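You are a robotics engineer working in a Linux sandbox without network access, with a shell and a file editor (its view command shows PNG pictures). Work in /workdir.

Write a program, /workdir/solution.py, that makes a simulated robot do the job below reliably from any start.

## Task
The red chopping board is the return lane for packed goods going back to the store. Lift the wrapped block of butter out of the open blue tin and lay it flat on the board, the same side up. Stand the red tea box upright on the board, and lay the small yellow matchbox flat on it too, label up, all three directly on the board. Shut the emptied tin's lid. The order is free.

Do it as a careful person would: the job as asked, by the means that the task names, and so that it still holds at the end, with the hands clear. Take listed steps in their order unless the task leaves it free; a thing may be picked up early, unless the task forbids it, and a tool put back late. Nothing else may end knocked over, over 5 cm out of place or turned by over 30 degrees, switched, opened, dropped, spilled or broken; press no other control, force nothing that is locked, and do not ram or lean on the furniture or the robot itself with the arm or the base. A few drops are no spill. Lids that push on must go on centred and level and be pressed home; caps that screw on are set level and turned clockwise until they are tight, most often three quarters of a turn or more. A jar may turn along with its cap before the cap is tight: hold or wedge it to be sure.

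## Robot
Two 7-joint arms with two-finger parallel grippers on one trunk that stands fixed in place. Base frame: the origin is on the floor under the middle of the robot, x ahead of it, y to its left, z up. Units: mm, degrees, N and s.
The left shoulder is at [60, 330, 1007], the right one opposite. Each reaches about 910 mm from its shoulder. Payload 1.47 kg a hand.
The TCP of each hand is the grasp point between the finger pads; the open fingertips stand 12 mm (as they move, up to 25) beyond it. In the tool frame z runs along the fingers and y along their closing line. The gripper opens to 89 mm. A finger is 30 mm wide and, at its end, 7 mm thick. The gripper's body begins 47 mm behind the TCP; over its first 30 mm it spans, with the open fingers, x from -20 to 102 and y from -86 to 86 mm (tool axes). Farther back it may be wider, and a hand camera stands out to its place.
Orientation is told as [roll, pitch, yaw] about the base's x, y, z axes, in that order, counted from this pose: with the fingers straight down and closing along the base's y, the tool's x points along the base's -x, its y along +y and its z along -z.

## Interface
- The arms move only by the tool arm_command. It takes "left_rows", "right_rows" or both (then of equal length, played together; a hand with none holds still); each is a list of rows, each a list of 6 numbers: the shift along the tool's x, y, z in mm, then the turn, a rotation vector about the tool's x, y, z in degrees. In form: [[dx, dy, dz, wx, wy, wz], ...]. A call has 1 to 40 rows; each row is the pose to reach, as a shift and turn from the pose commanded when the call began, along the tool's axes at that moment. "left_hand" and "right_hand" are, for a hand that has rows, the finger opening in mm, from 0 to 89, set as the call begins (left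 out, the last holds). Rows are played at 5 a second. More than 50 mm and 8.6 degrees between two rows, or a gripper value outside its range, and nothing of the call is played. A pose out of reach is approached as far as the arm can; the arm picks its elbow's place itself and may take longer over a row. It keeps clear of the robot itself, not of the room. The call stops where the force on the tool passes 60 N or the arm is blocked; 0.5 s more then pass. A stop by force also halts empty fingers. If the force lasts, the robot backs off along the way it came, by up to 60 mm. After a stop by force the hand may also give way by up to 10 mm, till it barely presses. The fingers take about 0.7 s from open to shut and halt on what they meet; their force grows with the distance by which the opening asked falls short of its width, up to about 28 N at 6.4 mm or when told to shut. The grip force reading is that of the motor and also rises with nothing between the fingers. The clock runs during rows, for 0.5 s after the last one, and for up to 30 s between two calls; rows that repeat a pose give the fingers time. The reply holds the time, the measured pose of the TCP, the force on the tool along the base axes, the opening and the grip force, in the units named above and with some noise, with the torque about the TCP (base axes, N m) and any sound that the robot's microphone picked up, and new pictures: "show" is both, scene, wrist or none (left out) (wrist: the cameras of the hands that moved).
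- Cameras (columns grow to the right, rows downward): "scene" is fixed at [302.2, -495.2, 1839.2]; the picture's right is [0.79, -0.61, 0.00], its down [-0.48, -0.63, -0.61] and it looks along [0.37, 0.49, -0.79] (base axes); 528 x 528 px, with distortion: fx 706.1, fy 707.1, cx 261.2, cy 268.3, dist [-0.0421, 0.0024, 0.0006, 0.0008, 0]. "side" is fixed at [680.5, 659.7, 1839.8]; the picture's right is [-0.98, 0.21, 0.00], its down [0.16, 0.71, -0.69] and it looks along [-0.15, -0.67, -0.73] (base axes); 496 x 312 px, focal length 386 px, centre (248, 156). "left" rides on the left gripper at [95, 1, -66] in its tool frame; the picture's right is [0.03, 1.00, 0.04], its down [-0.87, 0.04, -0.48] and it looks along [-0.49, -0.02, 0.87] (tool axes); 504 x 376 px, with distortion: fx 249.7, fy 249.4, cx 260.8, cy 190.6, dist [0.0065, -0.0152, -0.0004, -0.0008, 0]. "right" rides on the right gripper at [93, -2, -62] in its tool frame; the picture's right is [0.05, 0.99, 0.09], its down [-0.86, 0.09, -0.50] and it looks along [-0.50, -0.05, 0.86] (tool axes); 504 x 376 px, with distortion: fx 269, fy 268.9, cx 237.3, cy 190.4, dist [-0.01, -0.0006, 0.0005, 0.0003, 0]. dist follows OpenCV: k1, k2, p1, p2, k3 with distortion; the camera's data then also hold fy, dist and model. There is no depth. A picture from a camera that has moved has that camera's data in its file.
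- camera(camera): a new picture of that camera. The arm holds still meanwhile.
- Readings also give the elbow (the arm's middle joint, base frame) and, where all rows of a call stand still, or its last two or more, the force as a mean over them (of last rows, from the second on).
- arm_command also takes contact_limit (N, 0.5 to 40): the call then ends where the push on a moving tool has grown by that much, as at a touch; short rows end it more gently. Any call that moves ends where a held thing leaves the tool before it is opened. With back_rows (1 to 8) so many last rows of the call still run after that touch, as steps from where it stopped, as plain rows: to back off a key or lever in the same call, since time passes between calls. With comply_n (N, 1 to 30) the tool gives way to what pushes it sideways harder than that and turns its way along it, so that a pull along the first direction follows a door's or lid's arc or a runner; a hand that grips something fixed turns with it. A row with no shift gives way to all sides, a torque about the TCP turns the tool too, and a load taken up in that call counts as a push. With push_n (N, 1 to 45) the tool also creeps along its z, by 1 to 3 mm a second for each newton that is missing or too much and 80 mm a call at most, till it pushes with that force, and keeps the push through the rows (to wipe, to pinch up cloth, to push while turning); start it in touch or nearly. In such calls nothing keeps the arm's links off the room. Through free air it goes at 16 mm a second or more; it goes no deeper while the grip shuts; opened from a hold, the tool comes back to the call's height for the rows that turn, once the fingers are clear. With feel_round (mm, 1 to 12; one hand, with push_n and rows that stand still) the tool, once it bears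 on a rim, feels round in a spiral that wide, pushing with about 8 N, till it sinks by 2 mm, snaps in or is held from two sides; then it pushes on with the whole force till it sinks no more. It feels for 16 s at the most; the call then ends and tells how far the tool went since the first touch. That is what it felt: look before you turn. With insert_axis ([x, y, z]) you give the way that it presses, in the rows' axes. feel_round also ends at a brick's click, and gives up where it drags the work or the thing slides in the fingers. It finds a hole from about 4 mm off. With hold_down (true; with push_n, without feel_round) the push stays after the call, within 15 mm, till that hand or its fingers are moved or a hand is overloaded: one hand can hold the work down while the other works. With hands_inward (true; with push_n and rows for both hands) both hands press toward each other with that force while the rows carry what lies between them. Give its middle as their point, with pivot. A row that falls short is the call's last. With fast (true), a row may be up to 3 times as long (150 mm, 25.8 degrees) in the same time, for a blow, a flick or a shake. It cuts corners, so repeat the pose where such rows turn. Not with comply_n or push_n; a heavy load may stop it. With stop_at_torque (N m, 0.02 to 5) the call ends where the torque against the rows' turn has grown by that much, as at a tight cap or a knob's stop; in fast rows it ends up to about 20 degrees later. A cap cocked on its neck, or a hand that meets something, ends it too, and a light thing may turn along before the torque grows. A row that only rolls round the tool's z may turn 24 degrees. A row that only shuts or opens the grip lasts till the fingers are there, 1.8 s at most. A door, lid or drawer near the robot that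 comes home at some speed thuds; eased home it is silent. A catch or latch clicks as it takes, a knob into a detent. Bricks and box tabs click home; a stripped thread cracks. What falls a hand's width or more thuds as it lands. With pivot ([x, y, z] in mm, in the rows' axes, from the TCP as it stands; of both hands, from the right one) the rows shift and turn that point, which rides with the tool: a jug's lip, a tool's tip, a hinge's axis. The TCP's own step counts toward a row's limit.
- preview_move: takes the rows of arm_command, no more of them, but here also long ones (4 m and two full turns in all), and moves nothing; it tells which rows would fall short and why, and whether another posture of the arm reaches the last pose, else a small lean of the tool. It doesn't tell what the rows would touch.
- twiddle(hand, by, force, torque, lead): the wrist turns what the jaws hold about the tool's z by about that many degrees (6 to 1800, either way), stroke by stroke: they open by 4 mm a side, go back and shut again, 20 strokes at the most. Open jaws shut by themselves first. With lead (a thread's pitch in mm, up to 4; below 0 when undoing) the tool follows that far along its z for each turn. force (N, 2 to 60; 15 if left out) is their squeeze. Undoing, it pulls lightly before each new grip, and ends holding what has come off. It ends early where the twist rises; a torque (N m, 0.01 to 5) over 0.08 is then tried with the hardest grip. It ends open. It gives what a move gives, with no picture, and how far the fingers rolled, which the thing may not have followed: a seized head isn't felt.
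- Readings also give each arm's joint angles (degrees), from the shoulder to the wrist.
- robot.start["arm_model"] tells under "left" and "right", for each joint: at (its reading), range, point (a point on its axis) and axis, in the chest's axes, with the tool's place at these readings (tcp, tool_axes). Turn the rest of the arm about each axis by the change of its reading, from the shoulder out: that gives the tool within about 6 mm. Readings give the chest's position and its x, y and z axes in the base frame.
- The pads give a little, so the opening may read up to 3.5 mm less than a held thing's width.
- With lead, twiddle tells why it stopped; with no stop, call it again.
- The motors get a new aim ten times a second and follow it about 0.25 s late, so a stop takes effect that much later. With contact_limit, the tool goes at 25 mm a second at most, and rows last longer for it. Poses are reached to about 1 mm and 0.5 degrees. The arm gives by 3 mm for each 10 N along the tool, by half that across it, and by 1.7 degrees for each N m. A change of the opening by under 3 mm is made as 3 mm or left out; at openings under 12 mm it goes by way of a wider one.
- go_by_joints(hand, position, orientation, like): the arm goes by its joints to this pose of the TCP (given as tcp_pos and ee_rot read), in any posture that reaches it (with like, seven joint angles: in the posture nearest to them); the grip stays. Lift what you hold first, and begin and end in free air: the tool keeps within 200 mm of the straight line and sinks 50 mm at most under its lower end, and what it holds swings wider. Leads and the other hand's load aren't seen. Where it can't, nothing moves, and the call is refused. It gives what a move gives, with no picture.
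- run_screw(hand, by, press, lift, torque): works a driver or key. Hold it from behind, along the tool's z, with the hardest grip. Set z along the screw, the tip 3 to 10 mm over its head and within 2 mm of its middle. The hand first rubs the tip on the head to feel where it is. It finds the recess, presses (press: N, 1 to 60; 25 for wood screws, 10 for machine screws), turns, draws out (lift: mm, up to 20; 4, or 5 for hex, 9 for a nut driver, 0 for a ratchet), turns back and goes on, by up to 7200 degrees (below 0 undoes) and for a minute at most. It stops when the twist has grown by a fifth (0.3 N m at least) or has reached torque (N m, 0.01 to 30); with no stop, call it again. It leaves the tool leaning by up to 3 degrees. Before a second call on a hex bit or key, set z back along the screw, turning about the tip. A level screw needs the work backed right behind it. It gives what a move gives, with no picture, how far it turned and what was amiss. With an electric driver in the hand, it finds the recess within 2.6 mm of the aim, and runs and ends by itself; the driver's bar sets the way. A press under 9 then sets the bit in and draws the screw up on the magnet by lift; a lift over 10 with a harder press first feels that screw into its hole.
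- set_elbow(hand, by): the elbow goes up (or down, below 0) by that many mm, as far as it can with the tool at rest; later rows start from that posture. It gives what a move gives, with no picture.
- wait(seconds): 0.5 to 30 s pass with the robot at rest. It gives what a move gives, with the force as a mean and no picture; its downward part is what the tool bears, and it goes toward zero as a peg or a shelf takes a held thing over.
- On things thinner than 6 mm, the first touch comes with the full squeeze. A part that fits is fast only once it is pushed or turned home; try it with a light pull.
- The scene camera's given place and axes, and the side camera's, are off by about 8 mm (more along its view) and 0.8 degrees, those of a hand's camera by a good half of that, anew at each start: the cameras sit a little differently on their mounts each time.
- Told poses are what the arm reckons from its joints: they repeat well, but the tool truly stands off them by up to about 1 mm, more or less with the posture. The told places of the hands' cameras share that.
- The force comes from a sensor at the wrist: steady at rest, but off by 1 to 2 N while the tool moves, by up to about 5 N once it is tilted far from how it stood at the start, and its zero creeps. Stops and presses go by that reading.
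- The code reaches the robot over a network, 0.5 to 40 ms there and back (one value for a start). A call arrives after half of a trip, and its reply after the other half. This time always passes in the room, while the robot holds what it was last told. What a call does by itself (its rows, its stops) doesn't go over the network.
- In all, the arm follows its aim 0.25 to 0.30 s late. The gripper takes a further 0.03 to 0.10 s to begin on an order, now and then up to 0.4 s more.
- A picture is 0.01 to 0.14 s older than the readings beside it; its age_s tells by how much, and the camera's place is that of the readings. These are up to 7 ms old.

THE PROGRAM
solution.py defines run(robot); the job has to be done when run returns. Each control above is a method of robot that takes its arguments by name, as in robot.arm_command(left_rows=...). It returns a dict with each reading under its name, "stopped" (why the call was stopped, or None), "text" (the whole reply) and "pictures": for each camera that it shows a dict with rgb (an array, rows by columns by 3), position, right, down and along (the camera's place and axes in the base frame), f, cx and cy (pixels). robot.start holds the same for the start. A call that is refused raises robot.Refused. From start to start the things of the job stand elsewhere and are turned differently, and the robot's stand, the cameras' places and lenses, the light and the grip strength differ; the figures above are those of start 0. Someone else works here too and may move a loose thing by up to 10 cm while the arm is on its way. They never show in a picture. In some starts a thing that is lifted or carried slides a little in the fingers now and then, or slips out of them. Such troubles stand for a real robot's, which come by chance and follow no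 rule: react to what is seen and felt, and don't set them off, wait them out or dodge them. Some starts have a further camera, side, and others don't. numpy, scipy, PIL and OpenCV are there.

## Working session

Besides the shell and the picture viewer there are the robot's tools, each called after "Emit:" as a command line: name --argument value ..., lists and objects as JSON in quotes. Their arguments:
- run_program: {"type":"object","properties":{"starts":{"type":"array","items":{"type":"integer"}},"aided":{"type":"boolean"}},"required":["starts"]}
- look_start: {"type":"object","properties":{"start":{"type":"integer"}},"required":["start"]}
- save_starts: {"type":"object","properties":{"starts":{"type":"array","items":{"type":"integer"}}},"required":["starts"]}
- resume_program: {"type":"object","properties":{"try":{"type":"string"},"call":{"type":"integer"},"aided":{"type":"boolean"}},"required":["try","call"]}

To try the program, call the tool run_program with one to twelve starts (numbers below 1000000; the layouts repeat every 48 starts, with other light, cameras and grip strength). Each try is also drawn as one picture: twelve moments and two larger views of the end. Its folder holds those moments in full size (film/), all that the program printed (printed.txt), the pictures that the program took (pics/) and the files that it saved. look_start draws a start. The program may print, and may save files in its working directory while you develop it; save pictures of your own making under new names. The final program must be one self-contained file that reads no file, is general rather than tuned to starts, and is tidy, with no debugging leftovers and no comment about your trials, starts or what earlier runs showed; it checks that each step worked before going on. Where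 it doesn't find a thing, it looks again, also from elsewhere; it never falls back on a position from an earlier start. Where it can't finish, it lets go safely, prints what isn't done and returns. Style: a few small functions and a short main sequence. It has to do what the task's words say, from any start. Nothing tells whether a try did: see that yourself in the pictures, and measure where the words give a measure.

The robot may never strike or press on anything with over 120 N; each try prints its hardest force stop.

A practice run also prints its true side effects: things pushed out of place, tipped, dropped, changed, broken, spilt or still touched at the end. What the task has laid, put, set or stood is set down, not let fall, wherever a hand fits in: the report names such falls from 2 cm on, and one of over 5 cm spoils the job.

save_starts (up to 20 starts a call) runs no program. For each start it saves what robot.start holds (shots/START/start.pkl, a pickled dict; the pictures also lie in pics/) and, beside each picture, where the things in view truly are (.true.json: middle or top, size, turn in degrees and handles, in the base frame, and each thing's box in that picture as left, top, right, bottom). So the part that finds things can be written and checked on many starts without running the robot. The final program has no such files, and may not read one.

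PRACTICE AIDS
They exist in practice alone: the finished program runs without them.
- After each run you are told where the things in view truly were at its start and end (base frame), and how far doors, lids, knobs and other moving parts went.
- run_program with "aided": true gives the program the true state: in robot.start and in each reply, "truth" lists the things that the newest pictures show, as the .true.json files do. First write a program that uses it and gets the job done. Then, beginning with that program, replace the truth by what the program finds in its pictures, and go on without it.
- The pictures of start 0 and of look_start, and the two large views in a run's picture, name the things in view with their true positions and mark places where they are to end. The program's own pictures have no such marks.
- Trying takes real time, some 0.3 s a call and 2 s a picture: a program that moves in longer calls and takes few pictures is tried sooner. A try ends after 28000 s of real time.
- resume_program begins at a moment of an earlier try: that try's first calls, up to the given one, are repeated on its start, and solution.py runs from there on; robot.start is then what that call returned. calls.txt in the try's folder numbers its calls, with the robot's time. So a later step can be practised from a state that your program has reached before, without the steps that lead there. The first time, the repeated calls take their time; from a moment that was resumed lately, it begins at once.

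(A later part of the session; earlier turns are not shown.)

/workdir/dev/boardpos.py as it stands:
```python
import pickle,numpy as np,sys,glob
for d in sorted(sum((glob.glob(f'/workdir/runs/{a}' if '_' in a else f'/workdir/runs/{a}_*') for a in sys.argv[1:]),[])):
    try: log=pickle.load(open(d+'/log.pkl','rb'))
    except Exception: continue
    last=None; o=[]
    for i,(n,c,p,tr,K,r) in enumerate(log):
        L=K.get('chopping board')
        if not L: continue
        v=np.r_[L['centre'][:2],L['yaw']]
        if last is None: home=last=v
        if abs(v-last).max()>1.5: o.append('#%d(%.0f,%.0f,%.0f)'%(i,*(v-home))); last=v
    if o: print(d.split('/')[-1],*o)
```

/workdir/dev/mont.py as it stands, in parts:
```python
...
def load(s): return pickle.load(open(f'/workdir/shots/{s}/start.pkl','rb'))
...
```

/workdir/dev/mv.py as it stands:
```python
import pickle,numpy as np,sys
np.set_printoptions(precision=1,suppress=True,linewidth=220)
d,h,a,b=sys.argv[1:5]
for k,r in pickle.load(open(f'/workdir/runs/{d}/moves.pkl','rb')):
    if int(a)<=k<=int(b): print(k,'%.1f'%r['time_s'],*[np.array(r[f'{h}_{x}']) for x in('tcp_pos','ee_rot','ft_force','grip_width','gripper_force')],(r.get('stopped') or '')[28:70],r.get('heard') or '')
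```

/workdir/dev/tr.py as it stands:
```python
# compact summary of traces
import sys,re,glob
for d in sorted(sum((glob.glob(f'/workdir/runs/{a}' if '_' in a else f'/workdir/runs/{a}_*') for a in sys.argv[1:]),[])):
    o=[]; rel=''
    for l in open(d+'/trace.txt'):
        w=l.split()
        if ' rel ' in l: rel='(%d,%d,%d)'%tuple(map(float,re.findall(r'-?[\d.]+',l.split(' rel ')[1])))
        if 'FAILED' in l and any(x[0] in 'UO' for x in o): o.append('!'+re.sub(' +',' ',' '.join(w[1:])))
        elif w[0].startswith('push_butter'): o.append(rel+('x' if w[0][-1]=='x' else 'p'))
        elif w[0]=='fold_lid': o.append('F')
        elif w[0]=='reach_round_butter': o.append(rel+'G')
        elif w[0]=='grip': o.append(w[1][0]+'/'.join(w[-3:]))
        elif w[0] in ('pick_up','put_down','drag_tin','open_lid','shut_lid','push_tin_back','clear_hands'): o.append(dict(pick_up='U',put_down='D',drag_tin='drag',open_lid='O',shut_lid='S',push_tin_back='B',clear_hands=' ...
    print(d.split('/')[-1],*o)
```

Emit:
run_program --starts '[117,129,130,131,144,145,146,147,148,149,150,151]' --aided true

```text
start 117: the program ran to its end; ended at 499 s after 237 calls; force stops 0; side effects: none; picture: runs/090_start117/film.png
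truly, at the start (base frame, mm): butter middle [671.0, -153.0, 925.0], turned 151.0 degrees; chopping board middle [731.0, 184.0, 909.0], turned 168.0 degrees; tea box middle [506.0, -167.0, 963.0], turned 105.0 degrees; matchbox middle [548.0, 399.0, 911.0], turned 177.0 degrees; pantry tin lid middle [748.0, -141.0, 1070.0], turned to 99.5 degrees (shut 0.0, open 105.0)
truly, at the end (base frame, mm): 
truly, parts that move: pantry tin lid turns from 0 (shut) to 105 (open) degrees: 99.5 at the start, -0 to 101.8 on the way, -0 at the end; matchbox tray slides from 0 (shut) to 38 (open) mm: 0 at the start, 0 to 0 on the way, 0 at the end; gas cooker oven knob turns from 0 (shut) to 210 (open) degrees: 0 at the start, 0 to 0 on the way, 0 at the end; gas cooker small ring knob turns from 0 (shut) to 160 (open) degrees: 0 at the start, 0 to 0 on the way, 0 at the end
bring_to_board: stopped in row 5 (left hand): the held thing left the tool; the commanded pose is now the measured one
bring_to_board: stopped in row 22 (right hand): the held thing left the tool; the commanded pose is now the measured one
bring_to_board: stopped in row 8 (left hand): the held thing left the tool; the commanded pose is now the measured one
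Done.
t=499 calls 237

start 129: the program ran to its end; ended at 599 s after 253 calls; force stops 0; side effects: none; picture: runs/090_start129/film.png
truly, at the start (base frame, mm): butter middle [728.0, -135.0, 920.0], turned 0.0 degrees; chopping board middle [677.0, 252.0, 904.0], turned -7.0 degrees; tea box middle [590.0, -48.0, 958.0], turned -96.0 degrees; matchbox middle [445.0, 466.0, 906.0], turned 122.0 degrees; pantry tin lid middle [795.0, -138.0, 1066.0], turned to 85.0 degrees (shut 0.0, open 105.0)
truly, at the end (base frame, mm): butter middle [627.0, 150.0, 928.0], turned 172.0 degrees; chopping board middle [677.0, 252.0, 904.0], turned -7.0 degrees; tea box middle [670.0, 368.0, 970.0], turned -7.0 degrees; matchbox middle [636.0, 236.0, 918.0], turned 83.0 degrees; pantry tin lid middle [722.0, -149.0, 1003.0], turned to -0.0 degrees (shut 0.0, open 105.0); mate cup middle [525.0, 533.0, 946.0], turned -146.0 degrees; coffee cup middle [786.0, 354.0, 1393.0], turned -143.0 degrees; matchbox tray middle [636.0, 236.0, 916.0], slid to 0.0 (shut 0.0, open 38.0)
truly, parts that move: pantry tin lid turns from 0 (shut) to 105 (open) degrees: 85 at the start, -0 to 105 on the way, -0 at the end; matchbox tray slides from 0 (shut) to 38 (open) mm: 0 at the start, 0 to 0 on the way, 0 at the end; gas cooker oven knob turns from 0 (shut) to 210 (open) degrees: -0 at the start, -0 to -0 on the way, -0 at the end; gas cooker small ring knob turns from 0 (shut) to 160 (open) degrees: -0 at the start, -0 to -0 on the way, -0 at the end; gas cooker third ring knob turns from 0 (shut) to 160 (open) degrees: -0 at the start, -0 to -0 on the way, -0 at the end
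bring_to_board: the butter is not to be seen
Done.
t=599 calls 253

start 130: the program ran to its end; ended at 445 s after 201 calls; force stops 0; side effects: none; picture: runs/090_start130/film.png
truly, at the start (base frame, mm): butter middle [669.0, -188.0, 924.0], turned -175.0 degrees; chopping board middle [752.0, 123.0, 908.0], turned -180.0 degrees; tea box middle [495.0, 17.0, 962.0], turned -160.0 degrees; matchbox middle [510.0, 336.0, 910.0], turned 40.0 degrees; pantry tin lid middle [743.0, -167.0, 1069.0], turned to 98.3 degrees (shut 0.0, open 105.0); matchbox tray middle [510.0, 336.0, 908.0], slid to 0.0 (shut 0.0, open 38.0)
truly, at the end (base frame, mm): 
truly, parts that move: pantry tin lid turns from 0 (shut) to 105 (open) degrees: 98.3 at the start, -0 to 101.8 on the way, -0 at the end; matchbox tray slides from 0 (shut) to 38 (open) mm: 0 at the start, 0 to 0 on the way, 0 at the end
Done.
t=445 calls 201

start 131: the program ran to its end; ended at 528 s after 239 calls; force stops 0; side effects: none; picture: runs/090_start131/film.png
truly, at the start (base frame, mm): butter middle [737.0, -137.0, 925.0], turned -102.0 degrees; chopping board middle [761.0, 165.0, 909.0], turned -167.0 degrees; tea box middle [500.0, 221.0, 963.0], turned 108.0 degrees; matchbox middle [505.0, 380.0, 911.0], turned -29.0 degrees; pantry tin lid middle [829.0, -131.0, 1070.0], turned to 97.7 degrees (shut 0.0, open 105.0)
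truly, at the end (base frame, mm): butter middle [789.0, 64.0, 933.0], turned -152.0 degrees; chopping board middle [761.0, 165.0, 909.0], turned -167.0 degrees; tea box middle [707.0, 276.0, 975.0], turned -167.0 degrees; matchbox middle [723.0, 141.0, 923.0], turned -107.0 degrees; pantry tin lid middle [752.0, -142.0, 1007.0], turned to -0.0 degrees (shut 0.0, open 105.0); mate cup middle [556.0, 462.0, 950.0], turned 127.0 degrees; coffee cup middle [814.0, 332.0, 1398.0], turned -145.0 degrees
truly, parts that move: pantry tin lid turns from 0 (shut) to 105 (open) degrees: 97.7 at the start, -0 to 101.8 on the way, -0 at the end; matchbox tray slides from 0 (shut) to 38 (open) mm: 0 at the start, 0 to 0 on the way, 0 at the end; gas cooker oven knob turns from 0 (shut) to 210 (open) degrees: 0 at the start, 0 to 0 on the way, 0 at the end; gas cooker small ring knob turns from 0 (shut) to 160 (open) degrees: 0 at the start, 0 to 0 on the way, 0 at the end
bring_to_board: stopped in row 9 (left hand): the held thing left the tool; the commanded pose is now the measured one
Done.
t=528 calls 239

start 144: the program ran to its end; ended at 674 s after 311 calls; force stops 0; side effects: none; picture: runs/090_start144/film.png
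truly, at the start (base frame, mm): butter middle [696.0, -201.0, 924.0], turned 56.0 degrees; chopping board middle [757.0, 155.0, 908.0], turned 172.0 degrees; tea box middle [519.0, -134.0, 962.0], turned 106.0 degrees; matchbox middle [497.0, 220.0, 910.0], turned -96.0 degrees; pantry tin lid middle [763.0, -198.0, 1069.0], turned to 88.6 degrees (shut 0.0, open 105.0); matchbox tray middle [497.0, 220.0, 907.0], slid to 0.0 (shut 0.0, open 38.0)
truly, at the end (base frame, mm): 
truly, parts that move: pantry tin lid turns from 0 (shut) to 105 (open) degrees: 88.6 at the start, 88.6 to 88.6 on the way, 88.6 at the end; matchbox tray slides from 0 (shut) to 38 (open) mm: 0 at the start, 0 to 0 on the way, 0 at the end
bring_to_board: the right hand has no room or reach
bring_to_board: the right hand has no room or reach
bring_to_board: the right hand has no room or reach
bring_to_board: the right hand has no room or reach
bring_to_board: the right hand has no room or reach
bring_to_board: the right hand has no room or reach
bring_to_board: the right hand has no room or reach
bring_to_board: the right hand has no room or reach
bring_to_board: the right hand has no room or reach
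bring_to_board: the right hand has no room or reach
bring_to_board: the right hand has no room or reach
bring_to_board: the right hand has no room or reach
Not done: the butter is not on the board; the lid is not shut
t=674 calls 311

start 145: the program ran to its end; ended at 509 s after 223 calls; force stops 0; side effects: none; picture: runs/090_start145/film.png
truly, at the start (base frame, mm): butter middle [641.0, 362.0, 920.0], turned -125.0 degrees; chopping board middle [440.0, 660.0, 904.0], turned -143.0 degrees; tea box middle [483.0, 286.0, 958.0], turned -167.0 degrees; matchbox middle [234.0, 808.0, 906.0], turned -82.0 degrees; pantry tin lid middle [678.0, 441.0, 1063.0], turned to 103.7 degrees (shut 0.0, open 105.0)
truly, at the end (base frame, mm): 
truly, parts that move: pantry tin lid turns from 0 (shut) to 105 (open) degrees: 103.7 at the start, -0 to 105 on the way, -0 at the end; matchbox tray slides from 0 (shut) to 38 (open) mm: 0 at the start, 0 to 0 on the way, 0 at the end
bring_to_board: stopped in row 7 (left hand): the held thing left the tool; the commanded pose is now the measured one
Done.
t=509 calls 223

start 146: the program crashed; ended at 1338 s after 607 calls; force stops 0; side effects: none; picture: runs/090_start146/film.png
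truly, at the start (base frame, mm): butter middle [641.0, 400.0, 918.0], turned 122.0 degrees; chopping board middle [448.0, 672.0, 902.0], turned -133.0 degrees; tea box middle [456.0, 413.0, 956.0], turned -55.0 degrees; matchbox middle [206.0, 827.0, 904.0], turned -36.0 degrees; pantry tin lid middle [706.0, 441.0, 1064.0], turned to 87.3 degrees (shut 0.0, open 105.0)
truly, at the end (base frame, mm): butter middle [505.0, 575.0, 926.0], turned 32.0 degrees; chopping board middle [450.0, 673.0, 902.0], turned -133.0 degrees; tea box middle [451.0, 409.0, 956.0], turned -56.0 degrees; matchbox middle [413.0, 639.0, 916.0], turned -133.0 degrees; pantry tin lid middle [640.0, 395.0, 1000.0], turned to -0.0 degrees (shut 0.0, open 105.0); painted jug middle [653.0, -647.0, 1014.0], turned -142.0 degrees
truly, parts that move: pantry tin lid turns from 0 (shut) to 105 (open) degrees: 87.3 at the start, -0 to 105 on the way, -0 at the end; matchbox tray slides from 0 (shut) to 38 (open) mm: 0 at the start, 0 to 0 on the way, 0 at the end
bring_to_board: the fingers did not close on the tea box
bring_to_board: no clear way for the left hand
bring_to_board: the fingers did not close on the tea box
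bring_to_board: the fingers did not close on the tea box
bring_to_board: the fingers did not close on the tea box
bring_to_board: the fingers did not close on the tea box
bring_to_board: stopped in row 5 (left hand): the held thing left the tool; the commanded pose is now the measured one
bring_to_board: the fingers did not close on the tea box
bring_to_board: the fingers did not close on the tea box
bring_to_board: no clear way for the left hand
bring_to_board: the fingers did not close on the tea box
bring_to_board: the fingers did not close on the tea box
bring_to_board: the fingers did not close on the tea box
t=1338 calls 607
too long

start 147: the program ran to its end; ended at 399 s after 186 calls; force stops 0; side effects: none; picture: runs/090_start147/film.png
truly, at the start (base frame, mm): butter middle [682.0, -317.0, 917.0], turned -117.0 degrees; chopping board middle [768.0, -11.0, 901.0], turned -178.0 degrees; tea box middle [539.0, -27.0, 955.0], turned 95.0 degrees; matchbox middle [587.0, 218.0, 903.0], turned 4.0 degrees; pantry tin lid middle [743.0, -305.0, 1062.0], turned to 79.6 degrees (shut 0.0, open 105.0)
truly, at the end (base frame, mm): 
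truly, parts that move: pantry tin lid turns from 0 (shut) to 105 (open) degrees: 79.6 at the start, -0 to 101.9 on the way, -0 at the end; matchbox tray slides from 0 (shut) to 38 (open) mm: 0 at the start, 0 to 0 on the way, 0 at the end; gas cooker oven knob turns from 0 (shut) to 210 (open) degrees: 0 at the start, 0 to 0 on the way, 0 at the end; gas cooker small ring knob turns from 0 (shut) to 160 (open) degrees: 0 at the start, 0 to 0 on the way, 0 at the end
Done.
t=399 calls 186

start 148: the program ran to its end; ended at 367 s after 170 calls; force stops 0; side effects: none; picture: runs/090_start148/film.png
truly, at the start (base frame, mm): butter middle [760.0, -139.0, 927.0], turned 44.0 degrees; chopping board middle [777.0, 186.0, 911.0], turned -175.0 degrees; tea box middle [595.0, -167.0, 965.0], turned 76.0 degrees; matchbox middle [519.0, 172.0, 913.0], turned 54.0 degrees; pantry tin lid middle [821.0, -131.0, 1072.0], turned to 88.6 degrees (shut 0.0, open 105.0); matchbox tray middle [519.0, 172.0, 910.0], slid to 0.0 (shut 0.0, open 38.0)
truly, at the end (base frame, mm): butter middle [747.0, 75.0, 935.0], turned -10.0 degrees; chopping board middle [777.0, 185.0, 911.0], turned -175.0 degrees; tea box middle [745.0, 301.0, 977.0], turned -176.0 degrees; matchbox middle [740.0, 165.0, 925.0], turned -11.0 degrees; pantry tin lid middle [742.0, -132.0, 1009.0], turned to -0.0 degrees (shut 0.0, open 105.0); mate cup middle [537.0, 468.0, 952.0], turned 129.0 degrees; coffee cup middle [829.0, 332.0, 1400.0], turned -146.0 degrees
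truly, parts that move: pantry tin lid turns from 0 (shut) to 105 (open) degrees: 88.6 at the start, -0 to 101.6 on the way, -0 at the end; matchbox tray slides from 0 (shut) to 38 (open) mm: 0 at the start, 0 to 0 on the way, 0 at the end
Done.
t=367 calls 170

start 149: the program crashed; ended at 1316 s after 605 calls; force stops 0; side effects: none; picture: runs/090_start149/film.png
truly, at the start (base frame, mm): butter middle [664.0, -237.0, 914.0], turned 175.0 degrees; chopping board middle [730.0, 104.0, 898.0], turned 176.0 degrees; tea box middle [495.0, -176.0, 952.0], turned -80.0 degrees; matchbox middle [528.0, 365.0, 900.0], turned -7.0 degrees; pantry tin lid middle [712.0, -222.0, 1058.0], turned to 78.1 degrees (shut 0.0, open 105.0); matchbox tray middle [528.0, 365.0, 897.0], slid to 0.0 (shut 0.0, open 38.0)
truly, at the end (base frame, mm): 
truly, parts that move: pantry tin lid turns from 0 (shut) to 105 (open) degrees: 78.1 at the start, 78 to 105 on the way, 105 at the end; matchbox tray slides from 0 (shut) to 38 (open) mm: 0 at the start, 0 to 0 on the way, 0 at the end
bring_to_board: stopped in row 16 (left hand): the held thing left the tool; the commanded pose is now the measured one
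bring_to_board: the tea box is not to be seen
bring_to_board: the tea box is not to be seen
bring_to_board: the tea box is not to be seen
bring_to_board: the tea box is not to be seen
bring_to_board: the tea box is not to be seen
bring_to_board: the right hand has no room or reach
bring_to_board: the right hand has no room or reach
bring_to_board: the right hand has no room or reach
bring_to_board: the right hand has no room or reach
bring_to_board: the right hand has no room or reach
bring_to_board: the right hand has no room or reach
bring_to_board: the tea box is not to be seen
bring_to_board: the tea box is not to be seen
bring_to_board: the tea box is not to be seen
bring_to_board: the tea box is not to be seen
t=1316 calls 605
too long

start 150: the program ran to its end; ended at 433 s after 192 calls; force stops 0; side effects: none; picture: runs/090_start150/film.png
truly, at the start (base frame, mm): butter middle [615.0, 327.0, 924.0], turned -21.0 degrees; chopping board middle [489.0, 595.0, 908.0], turned -145.0 degrees; tea box middle [391.0, 332.0, 962.0], turned 79.0 degrees; matchbox middle [284.0, 473.0, 910.0], turned -115.0 degrees; pantry tin lid middle [676.0, 398.0, 1068.0], turned to 99.1 degrees (shut 0.0, open 105.0); matchbox tray middle [284.0, 473.0, 907.0], slid to 0.0 (shut 0.0, open 38.0); coffee cup middle [425.0, 755.0, 1397.0], turned -110.0 degrees
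truly, at the end (base frame, mm): 
truly, parts that move: pantry tin lid turns from 0 (shut) to 105 (open) degrees: 99.1 at the start, -0 to 102.7 on the way, -0 at the end; matchbox tray slides from 0 (shut) to 38 (open) mm: 0 at the start, 0 to 0 on the way, 0 at the end
Done.
t=433 calls 192

start 151: the program ran to its end; ended at 352 s after 166 calls; force stops 0; side effects: none; picture: runs/090_start151/film.png
truly, at the start (base frame, mm): 
truly, at the end (base frame, mm): 
truly, parts that move: pantry tin lid turns from 0 (shut) to 105 (open) degrees: 101.3 at the start, -0 to 102.3 on the way, -0 at the end; matchbox tray slides from 0 (shut) to 38 (open) mm: 0 at the start, 0 to 0 on the way, 0 at the end
Done.
t=352 calls 166
```

```bash
cd /workdir; python dev/tr.py 090 | cut -c1-420; python dev/boardpos.py 090; cut -c1-120 runs/090_start144/trace.txt | sed -n 1,62p
```

```text
090_start117 m35/38.0/17.5 U D t67/69.6/9.6 CLEAR56 t67/69.6/9.4 U D drag O (0,-10,-28)G b49/52.5/13.6 CLEAR127 b49/52.5/13.1 U CLEAR156 b49/52.5/14.1 U D F S B CLEAR222 CLEAR237
090_start129 t67/69.0/7.9 U D m52/55.0/17.8 U D drag O (-5,11,-9)p (-7,6,-10)p (-9,4,-12)p (-8,3,-13)p (-7,-1,-15)p (-6,-3,-17)p (-7,-7,-21)p (0,10,-37)G b49/51.5/9.1 D !butter FAILED 0.39 CLEAR173 b49/51.5/7.8 U D F S B CLEAR237 CLEAR253
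090_start130 t67/69.2/5.1 U D m35/38.1/18.4 U D drag O (2,-18,4)p (2,-8,-4)p (4,14,-26)p (-1,1,-37)G b47/49.6/8.1 D b47/49.6/7.9 U D F S B CLEAR186 CLEAR201
090_start131 t67/68.9/4.6 U CLEAR41 !butter FAILED 0.48 t66/68.0/4.7 U D m52/54.9/18.4 U D drag O (-16,6,71)p (0,2,66)p (9,-2,57)p (-3,9,43)G b49/52.9/9.8 D b49/52.4/9.3 U D F S B CLEAR225 CLEAR239
090_start144 t67/68.8/5.3 U D m35/38.0/19.3 U D CLEAR63 !butter FAILED 0.58 CLEAR80 !butter FAILED 0.61 CLEAR97 !butter FAILED 0.58 CLEAR114 !butter FAILED 0.61 CLEAR132 !butter FAILED 0.58 CLEAR150 !butter FAILED 0.62 B CLEAR167 !butter FAILED 0.62 CLEAR181 CLEAR184 !butter FAILED 0.64 CLEAR202 !butter FAILED 0.59 CLEAR219 !butter FAILED 0.58 CLEAR238 !butter FAILED 0.60 CLEAR257 !butter FAILED 0.62 CLEAR277 !butter
090_start145 m52/54.8/17.8 U D t67/69.5/6.3 U CLEAR58 t67/69.5/6.4 U D drag O (-3,-14,2)p (-3,0,-9)p (-5,-22,-26)p (4,3,-38)G b49/51.9/8.2 D b49/51.9/8.8 U D F S B CLEAR207 CLEAR223
090_start146 m35/38.0/18.4 U D t66/65.9/0.9 CLEAR59 !butter FAILED 0.61 CLEAR75 !butter FAILED 0.61 t66/65.9/0.6 CLEAR108 !butter FAILED 0.62 t66/65.9/0.5 CLEAR139 !butter FAILED 0.62 t66/65.9/0.2 CLEAR170 !butter FAILED 0.63 t66/65.9/0.1 CLEAR202 !butter FAILED 0.58 drag O (-13,2,90)p (0,2,-81)p (10,2,-73)p (-8,-4,-58)p (-8,-5,-57)p (-7,-6,-57)p (-6,-6,-56)p (3,0,-45)G b49/52.1/14.1 CLEAR332 O (0,-4,-44)G b49/52.1/1
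090_start147 m33/38.0/21.2 U D t67/68.8/3.4 U D drag O (-6,-2,56)p (4,-10,43)G b47/50.0/8.6 D b47/50.0/8.5 U D F S B CLEAR170 CLEAR186
090_start148 t67/69.5/8.1 U D m35/38.1/18.2 U D drag O (2,-2,45)G b49/51.7/7.9 D b47/50.4/11.9 U D F S B CLEAR155 CLEAR170
090_start149 t67/69.1/5.5 U CLEAR39 !tea box FAILED 0.53 CLEAR62 !tea box FAILED 0.54 CLEAR82 !tea box FAILED 0.54 CLEAR108 !tea box FAILED 0.53 CLEAR130 !tea box FAILED 0.53 CLEAR153 m52/54.8/18.2 U D drag O (4,-12,-7)p (5,6,-19)p (-1,-10,-31)G b49/51.6/9.7 CLEAR248 O (3,-4,-31)G b49/52.0/9.9 CLEAR293 O (2,-4,-33)G b49/52.0/11.4 CLEAR338 O (3,-4,-34)G b47/51.1/13.4 CLEAR384 O (4,-2,-35)G b47/51.1/13.8 CLEAR433 O (4,
090_start150 t67/69.5/8.0 U D m35/38.1/18.3 U D drag O (-16,2,-71)p (5,5,-72)p (-11,-3,-57)p (1,5,-42)G b49/53.2/15.5 D b49/53.2/15.3 U D F S B CLEAR177 CLEAR192
090_start151 t67/69.5/8.1 U D m35/38.2/18.3 U D drag O (-5,7,28)G b49/51.5/10.0 D b49/51.5/9.7 U D F S B CLEAR149 CLEAR166
090_start145 #14(1,2,0)
090_start146 #12(2,0,0)
   see tin #8 s0.71 moved 0 err [ 11.8 -11.3  -2. ] -89.6 lid 78/89 BAD
   see board #9 s0.89 moved 0 err [-1.   0.9 -2. ] -0.2
   see tea box #10 s0.93 moved 0 err [-1.7  0.8 -2. ] -2.0
   see matchbox #11 s0.93 moved 0 err [-0.4  0.6 -2. ] -0.1
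   see tin #11 s1.01 moved 3 err [ 11.1 -11.9  -2. ] 89.1 lid 79/89 BAD
   see board #11 s1.19 moved 0 err [-0.9  0.9 -2. ] -0.1
   see tea box #11 s1.23 moved 0 err [-1.8  0.8 -2. ] -2.1
   see matchbox #11 s1.23 moved 0 err [-0.6  0.8 -2. ] -0.2
   cup [507.6 494.5 947.5] 0.00
   see butter FAILED 0.42
   see tin #11 s1.01 moved 3 err [  9.4 -11.3  -0.4] 89.7 lid 78/89 BAD
   see board #11 s1.18 moved 2 err [-2.6  0.9 -0.4] -0.2
   see tea box #11 s1.23 moved 2 err [-2.4  1.4 -0.4] -2.1
   see matchbox #11 s1.23 moved 2 err [-0.7  0.5 -0.4] -0.3
   cup [509.2 492.7 949.1] 0.00
   see butter FAILED 0.60
touch_board t=60 call 23
   see tea box #12 s1.21 moved 4 err [-0.4  0.4 -0.4] -0.5
   see tea box #13 s0.77 moved 3 err [-2.7 -0.6 -0.4] 0.1
   grip tea box 67 68.8 5.3
pick_up tea box t=85 call 33
   see tea box #14 s1.01 moved 3 err [-0.7  1.6 -0.4] 0.1
put_down left tea box t=99 call 40
   see matchbox #15 s1.23 moved 1 err [-0.8 -0.9 -0.4] -0.5
   see matchbox #16 s1.23 moved 1 err [-0.5 -1.5 -0.4] -0.5
   grip matchbox 35 38.0 19.3
pick_up matchbox t=121 call 51
   see matchbox #17 s1.21 moved 1 err [-1.  -0.5 -0.4] -0.6
put_down left matchbox t=133 call 58
   see tin #18 s0.66 moved 3 err [ 10.7 -10.6  -0.4] 88.9 lid 0/89 BAD
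   see butter #18 s0.97 moved 37 err [ 0.2 -1.5 -0.4] 0.2 rel [  2.7 -11.7] -26
clear_hands t=147 call 63
   see tin #23 s1.03 moved 3 err [ 11.1 -11.6  -0.4] -89.7 lid 80/89 BAD
   see board #24 s1.03 moved 0 err [-2.4  0.8 -0.4] -0.3
   see tea box #25 s1.16 moved 3 err [-1.5 -0.4 -0.4] -0.4
   see matchbox #26 s1.22 moved 3 err [ 1.2 -2.4 -0.4] -0.5
   see tin #26 s1.03 moved 1 err [ 11.  -11.6  -0.4] -89.0 lid 80/89 BAD
   see board #26 s1.12 moved 1 err [-2.4  2.  -0.4] -0.3
   see tea box #26 s1.17 moved 1 err [-1.8 -0.4 -0.4] -0.6
   see matchbox #26 s1.23 moved 1 err [ 1.7 -2.7 -0.4] -0.3
   cup [508.  494.5 949.1] 0.00
   see butter FAILED 0.58
   see tin #27 s0.65 moved 4 err [10.9 -9.6 -0.4] -89.9 lid 0/89 BAD
   see butter #27 s0.96 moved 40 err [-0.  -0.3 -0.4] 0.4 rel [  2.3 -12.2] -27
clear_hands t=184 call 80
   see tin #32 s1.02 moved 2 err [  9.9 -10.3  -0.4] -89.7 lid 78/89 BAD
   see board #33 s1.03 moved 1 err [-2.1  1.5 -0.4] -0.3
   see tea box #34 s1.17 moved 0 err [-1.6 -0.2 -0.4] -0.7
   see matchbox #35 s1.23 moved 1 err [ 1.4 -2.2 -0.4] -0.2
   see tin #35 s1.02 moved 0 err [  9.7 -10.3  -0.4] -89.6 lid 78/89 BAD
   see board #35 s1.12 moved 2 err [-2.   1.3 -0.4] -0.7
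   see tea box #35 s1.17 moved 0 err [-1.7 -0.  -0.4] -0.9
   see matchbox #35 s1.23 moved 0 err [ 1.5 -2.  -0.4] -0.0
   cup [508.3 493.7 949.1] 0.00
   see butter FAILED 0.61
   see tin #36 s0.66 moved 2 err [10.7 -8.9 -0.4] -89.8 lid 0/89 BAD
   see butter #36 s0.96 moved 39 err [-0.4  0.3 -0.4] 0.2 rel [  2.4 -12.2] -28
clear_hands t=219 call 97
   see tin #41 s0.98 moved 3 err [  9.4 -10.5  -0.4] -89.3 lid 75/89 BAD
   see board #42 s1.04 moved 2 err [-2.6  1.2 -0.4] -0.2
   see tea box #43 s1.17 moved 1 err [-2.1 -0.4 -0.4] -0.6
   see matchbox #44 s1.23 moved 1 err [ 1.5 -2.6 -0.4] 0.1
```

View /workdir/runs/090_start144/film.png

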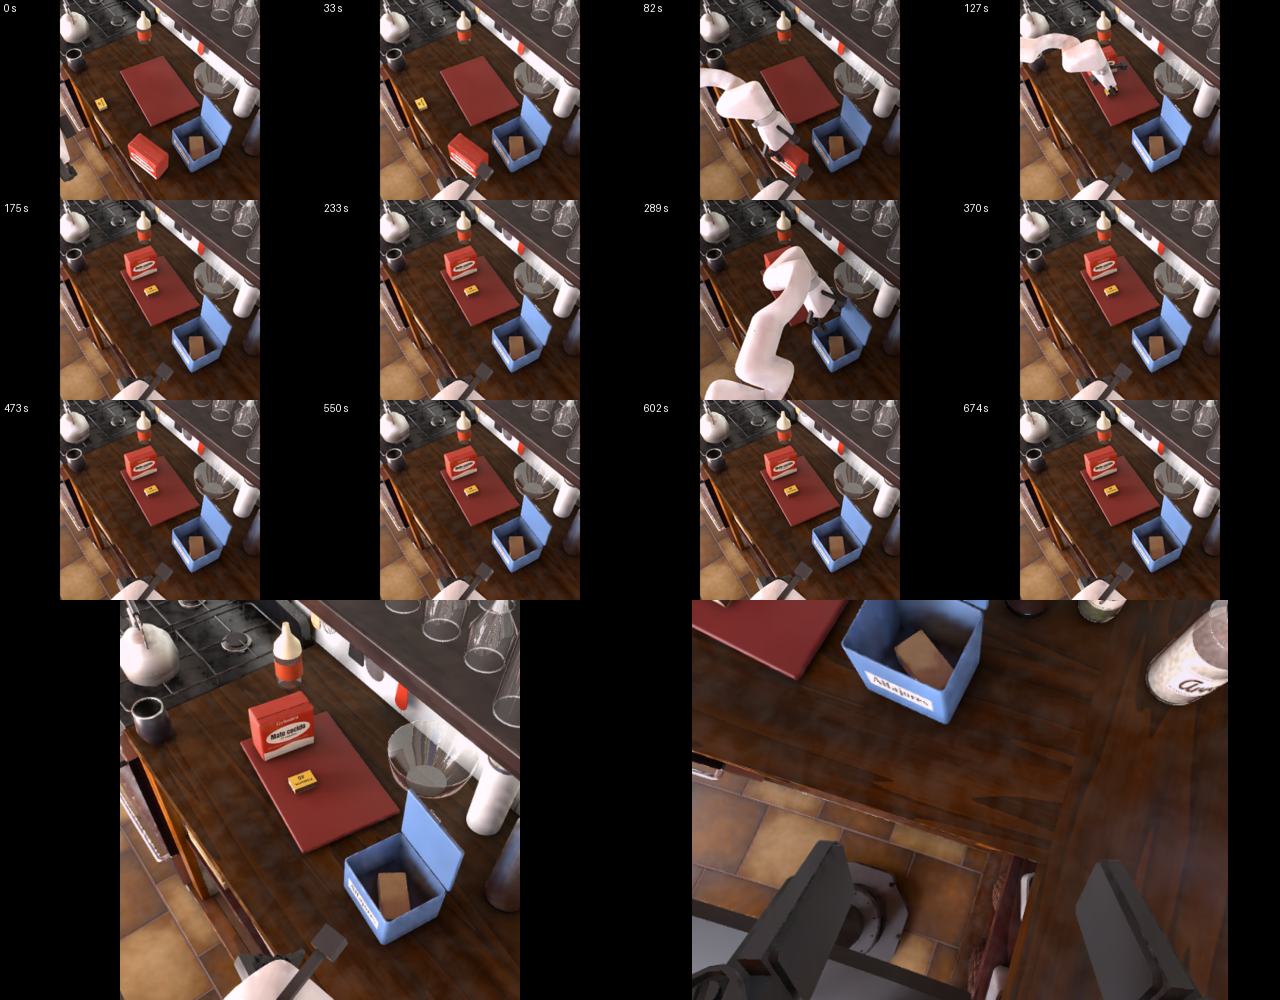

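```bash
cd /workdir && ls dev; python dev/mv.py 090_start146 left 40 58; cut -c1-120 runs/090_start146/trace.txt | sed -n 17,50p; echo; cut -c1-120 runs/090_start149/trace.txt | sed -n 17,50p;  python - <<'E'
import pickle
for d in ('090_start146','090_start149'):
  log=pickle.load(open(f'/workdir/runs/{d}/log.pkl','rb'))
  last=None; print(d,log[0][4]['chopping board']['centre'],log[0][4]['chopping board']['yaw'])
  for i,(n,c,p,tr,K,r) in enumerate(log):
    b=K.get('tea box')
    if b and (last is None or b['centre']!=last['centre']): print('  ',i,{k:v for k,v in b.items() if k not in('box','name')}); last=b
E
```

```text
a.png
aid.py
aided.sh
boardpos.py
cam.py
clean.py
data.py
e1.py
e2.py
e3.py
e4.py
e5.py
e6.py
e7.py
e8.py
e9.py
ends.py
fitp.py
fold.py
g1.py
g2.py
g3.py
g4.py
gb.py
gg.py
k1.py
lib.py
logs.py
m0.png
m1.png
m2.png
mont.py
mv.py
off.py
out.sh
pp.py
show.py
slips.py
src_old1
src_old2
src_old3
src_old4
src_old5
src_old6
src_old7
src_old8
stats.py
sub.py
t1.py
t10.py
t11.py
t12.py
t13.py
t14.py
t2.py
t3.py
t4.py
t5.py
t6.py
t7.py
t8.py
t9.py
tg.py
tinpos.py
tr.py
truth.py
v0.py
v1.py
v10.py
v11.py
v2.py
v3.py
v4.py
v5.py
v6.py
v7.py
v8.py
v9.py
w0.py
w1.py
x1.py
x10.py
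x11.py
x12.py
x13.py
x14.py
x2.py
x3.py
x3a.py
x4.py
x5.py
x6.py
x7.py
x8.py
x9.py
xs.py
xt.py
xw.py
40 106.1 [ 394.9  619.3 1014.4] [  -0.3   15.  -132.8] [-0.4 -0.1 -0.2] 59.7 0.1  
41 107.8 [ 395.   619.3 1014.4] [  -0.3   14.9 -132.8] [-0.4  0.1 -0.3] 88.3 0.0  
43 113.3 [ 418.2  457.1 1091.9] [  0.1  29.9 127. ] [-0.1  0.2 -0.1] 88.3 0.1  
45 114.3 [ 422.1  460.7 1091.5] [  0.2  29.9 125.6] [-0.1  0.5  0. ] 88.3 0.2  
46 119.1 [ 451.4  418.7 1003.1] [ -0.2  30.1 125.3] [-0.2  0.1  0. ] 88.3 0.0  
48 121.1 [ 451.5  418.9 1003.4] [ -0.3  30.1 125.3] [-0.1  0.   0. ] 72.4 0.1  
49 122.7 [ 451.2  418.8 1003.1] [ -0.2  30.  125.3] [-0.1  0.2 -0.2] 66.3 0.1 : the held thing left the tool; the comman 
50 123.9 [ 451.3  418.8 1003.3] [ -0.2  30.  125.3] [ 0.   0.2 -0.3] 66.9 0.1  
51 125.1 [ 451.3  418.8 1003.3] [ -0.2  30.  125.3] [ 0.   0.1 -0.3] 66.9 0.0  
52 126.9 [ 451.3  418.8 1003.3] [ -0.2  30.  125.3] [-0.1  0.2 -0.2] 73.5 0.1  
53 128.7 [ 451.3  418.8 1003.3] [ -0.2  30.  125.3] [ 0.   0.1 -0.3] 65.9 0.3  
54 129.9 [ 451.3  418.8 1003.3] [ -0.2  30.  125.3] [ 0.2  0.1 -0.2] 65.9 0.4  
55 131.2 [ 451.3  418.8 1003.3] [ -0.2  30.  125.3] [-0.1  0.1 -0.2] 65.9 0.9  
56 133.0 [ 451.3  418.8 1003.3] [ -0.2  30.  125.3] [-0.2  0.  -0.3] 80.8 0.0  
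57 134.4 [ 451.1  418.4 1061. ] [ -0.3  30.  125.3] [ 0.   0.  -0.5] 80.8 0.0  
58 137.0 [ 429.9  350.7 1239.7] [  0.5  44.9 165.5] [-0.1  0.1 -0.1] 80.8 0.0  
touch_board t=68 call 24
   see matchbox #12 s1.23 moved 6 err [ 0.9 -1.9 -0. ] -0.3
   see matchbox #13 s1.25 moved 2 err [-0.2 -0.3 -0. ] -0.2
   grip matchbox 35 38.0 18.4
pick_up matchbox t=95 call 35
   see matchbox #14 s1.24 moved 1 err [-1.4 -1.2 -0. ] -0.0
put_down left matchbox t=108 call 42
   see tea box #15 s1.19 moved 7 err [-2.   2.3 -0. ] 0.4
   see tea box #16 s0.69 moved 3 err [-3.   0.2 -0. ] 0.7
   grip tea box 66 65.9 0.9
clear_hands t=139 call 59
   see tin #21 s1.17 moved 3 err [-5.3 -1.7 -0. ] 0.1 lid 86/87
   see board #22 s1.05 moved 7 err [-4.8 -7.5 -0. ] 0.1 BAD
   see tea box #23 s1.18 moved 7 err [-3.6 -2.  -0. ] 1.5
   see matchbox #24 s1.23 moved 2 err [-1. -3. -0.] -0.2
   see tin #24 s1.17 moved 1 err [-4.7 -1.7 -0. ] 0.2 lid 86/87
   see board #24 s1.07 moved 1 err [-4.3 -7.9 -0. ] -0.0 BAD
   see tea box #24 s1.20 moved 1 err [-3.7 -2.5 -0. ] 2.0
   see matchbox #24 s1.24 moved 0 err [-0.9 -3.3 -0. ] -0.1
   cup [ 40.4 723.2 943.5] 0.00
   see butter FAILED 0.61
clear_hands t=178 call 75
   see tin #29 s1.18 moved 0 err [-4.4 -1.8 -0. ] 0.1 lid 88/87
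   see board #30 s1.08 moved 1 err [-5.  -7.3 -0. ] -0.0 BAD
   see tea box #31 s1.17 moved 2 err [-3.3 -4.1 -0. ] 1.9
   see matchbox #32 s1.24 moved 1 err [-1.7 -2.7 -0. ] -0.2
   see tin #32 s1.18 moved 0 err [-4.4 -1.8 -0. ] 0.0 lid 84/87
   see board #32 s1.08 moved 0 err [-5.2 -7.1 -0. ] -0.1 BAD
   see tea box #32 s1.17 moved 0 err [-3.1 -4.3 -0. ] 1.7
   see matchbox #32 s1.24 moved 0 err [-1.8 -2.7 -0. ] -0.1
   cup [ 41.  723.  943.5] 0.00
   see butter FAILED 0.61
   see tea box #33 s1.03 moved 9 err [-1.1  2.2 -0. ] -0.2
   see tea box #34 s0.71 moved 4 err [ 2.4  3.6 -0. ] -0.1

touch_board t=64 call 25
   see tea box #12 s1.18 moved 4 err [ 0.2  0.5 -0.6] 0.3
   see tea box #13 s0.71 moved 3 err [ 1.3 -0.2 -0.6] -0.7
   grip tea box 67 69.1 5.5
pick_up tea box t=89 call 35
clear_hands t=100 call 39
   see tin #18 s1.11 moved 4 err [-0.3  1.6 -0.6] -0.2 lid 50/78
   see board #19 s1.06 moved 2 err [ 0.8  1.9 -0.6] 0.4
   see tea box #20 s0.82 moved 265 err [ 2.2 -2.2 -9.6] -1.4
   see matchbox #21 s1.20 moved 0 err [ 1.5  2.  -0.6] 0.2
   see tin #21 s1.15 moved 4 err [ 3.3  2.3 -0.6] -0.3 lid 80/78
   see board #21 s1.08 moved 1 err [ 0.7  1.4 -0.6] 0.3
   see tea box #21 s1.11 moved 0 err [ 2.3 -2.3 -9.6] -1.4
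   see matchbox #21 s1.20 moved 0 err [ 1.5  2.1 -0.6] -0.0
   cup [548.2 472.1 938.9] 0.00
   see butter #21 s0.83 moved 2 err [-4.  -1.2 -0.6] 1.4 rel [ -1.9 -15.8] -6
   see tea box #22 s0.92 moved 10 err [-6.8  0.3 -9.6] -0.8
   see tea box FAILED 0.53
clear_hands t=146 call 62
   see tin #28 s1.09 moved 5 err [-0.6  1.4 -0.6] 0.3 lid 64/78
   see board #29 s1.06 moved 1 err [ 1.3  2.2 -0.6] 0.4
   see tea box #30 s1.08 moved 9 err [ 1.7 -1.3 -9.6] -1.3
   see matchbox #31 s1.21 moved 1 err [ 2.4  2.4 -0.6] 0.2
   see tin #31 s1.14 moved 5 err [ 3.5  2.  -0.6] -0.4 lid 84/78
   see board #31 s1.08 moved 1 err [ 0.7  1.7 -0.6] 0.4
   see tea box #31 s1.11 moved 1 err [ 2.6 -1.7 -9.6] -1.4
   see matchbox #31 s1.21 moved 0 err [ 2.7  2.3 -0.6] 0.3
   cup [547.4 470.  938.9] 0.00
   see butter #31 s0.82 moved 4 err [-7.6 -2.4 -0.6] 1.0 BAD rel [ -5.8 -16.6] -6
   see tea box #32 s0.93 moved 8 err [-5.2 -1.1 -9.6] -0.9
   see tea box FAILED 0.54
clear_hands t=188 call 82
   see tin #38 s1.08 moved 4 err [-0.   0.3 -0.6] -0.1 lid 54/78
   see board #39 s1.06 moved 1 err [ 0.7  2.3 -0.6] 0.3
090_start146 [448.0, 672.0, 902.0] -133.0
   0 {'centre': [456.0, 413.0, 956.0], 'size': [140.0, 70.0, 120.0], 'yaw': -55.0, 'tilt': 0, 'foot_top_z': [896.0, 1016.0]}
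   17 {'centre': [455.0, 412.0, 956.0], 'size': [140.0, 70.0, 120.0], 'yaw': -55.0, 'tilt': 0, 'foot_top_z': [896.0, 1016.0]}
   35 {'centre': [454.0, 411.0, 956.0], 'size': [140.0, 70.0, 120.0], 'yaw': -55.0, 'tilt': 0, 'foot_top_z': [896.0, 1016.0]}
   55 {'centre': [453.0, 411.0, 956.0], 'size': [140.0, 70.0, 120.0], 'yaw': -55.0, 'tilt': 0, 'foot_top_z': [896.0, 1016.0]}
   65 {'centre': [453.0, 410.0, 956.0], 'size': [140.0, 70.0, 120.0], 'yaw': -56.0, 'tilt': 0, 'foot_top_z': [896.0, 1016.0]}
   120 {'centre': [452.0, 410.0, 956.0], 'size': [140.0, 70.0, 120.0], 'yaw': -56.0, 'tilt': 0, 'foot_top_z': [896.0, 1016.0]}
   148 {'centre': [451.0, 409.0, 956.0], 'size': [140.0, 70.0, 120.0], 'yaw': -56.0, 'tilt': 0, 'foot_top_z': [896.0, 1016.0]}
090_start149 [730.0, 104.0, 898.0] 176.0
   0 {'centre': [495.0, -176.0, 952.0], 'size': [140.0, 70.0, 120.0], 'yaw': -80.0, 'tilt': 0, 'foot_top_z': [892.0, 1012.0]}
   18 {'centre': [581.0, 29.0, 961.0], 'size': [140.0, 70.0, 120.0], 'yaw': -45.0, 'tilt': 8, 'foot_top_z': [892.0, 1030.0]}
```

View /workdir/runs/090_start149/film.png

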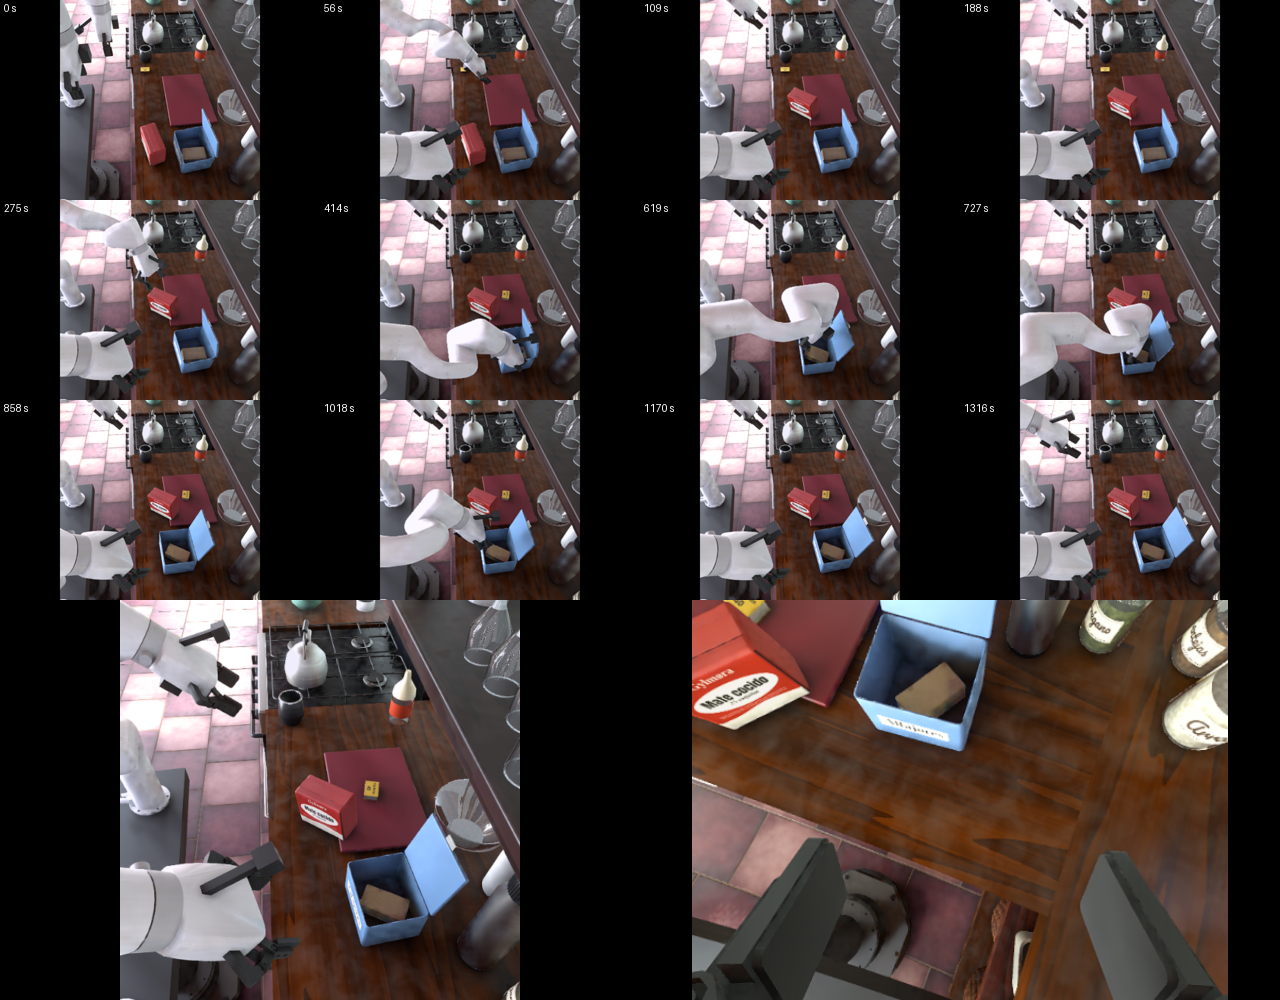

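```bash
cd /workdir && cat dev/v11.py dev/logs.py dev/tg.py | head -90; ls shots | wc -l; ls shots | tr '\n' ' '
```

```text
from data import *
ims=[]
for a in sys.argv[1:]:
    d,idx=a.split(':'); L=loadlog(d)
    for i in map(int,idx.split(',')): ims.append((f'{d} {i} {L[i][1]}',L[i][2]['rgb'][...,::-1]))
cv2.imwrite('m0.png',mont(ims,min(4,len(ims)),480,360))
import pickle,glob,cv2,numpy as np
np.set_printoptions(precision=1,suppress=True,linewidth=200)
def loadlog(d):
    L=pickle.load(open(f'/workdir/runs/{d}/log.pkl','rb'))
    for e in L:
        if e[2]['rgb'].ndim<3: e[2]['rgb']=cv2.imdecode(e[2]['rgb'],1)
    return L
import pickle,glob,numpy as np,os
for f in sorted(glob.glob('runs/0*/moves.pkl')):
    try: M=pickle.load(open(f,'rb'))
    except Exception as e: continue
    out=[]
    for h in('left','right'):
        prev=89;last=None
        for k,r in M:
            if h+'_grip_width' not in r: continue
            w,g=r[h+'_grip_width'],r[h+'_gripper_force']
            if abs(w-prev)>0.45 and 61<w<72 and prev>w and (g>1 or (r['stopped'] and 'held' in r['stopped'])):
                out.append('%d:%.0f>%.1f/%.1f%s%s'%(k,prev,w,g,'!' if r['stopped'] else '','C' if 'crack' in str(r.get('heard')) else ''))
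            prev=w
    if out: print(f.split('/')[1],*out)
36
0 1 10 11 12 13 14 15 16 17 18 19 2 20 21 22 23 24 25 26 27 28 29 3 30 31 32 33 34 35 4 5 6 7 8 9 
```

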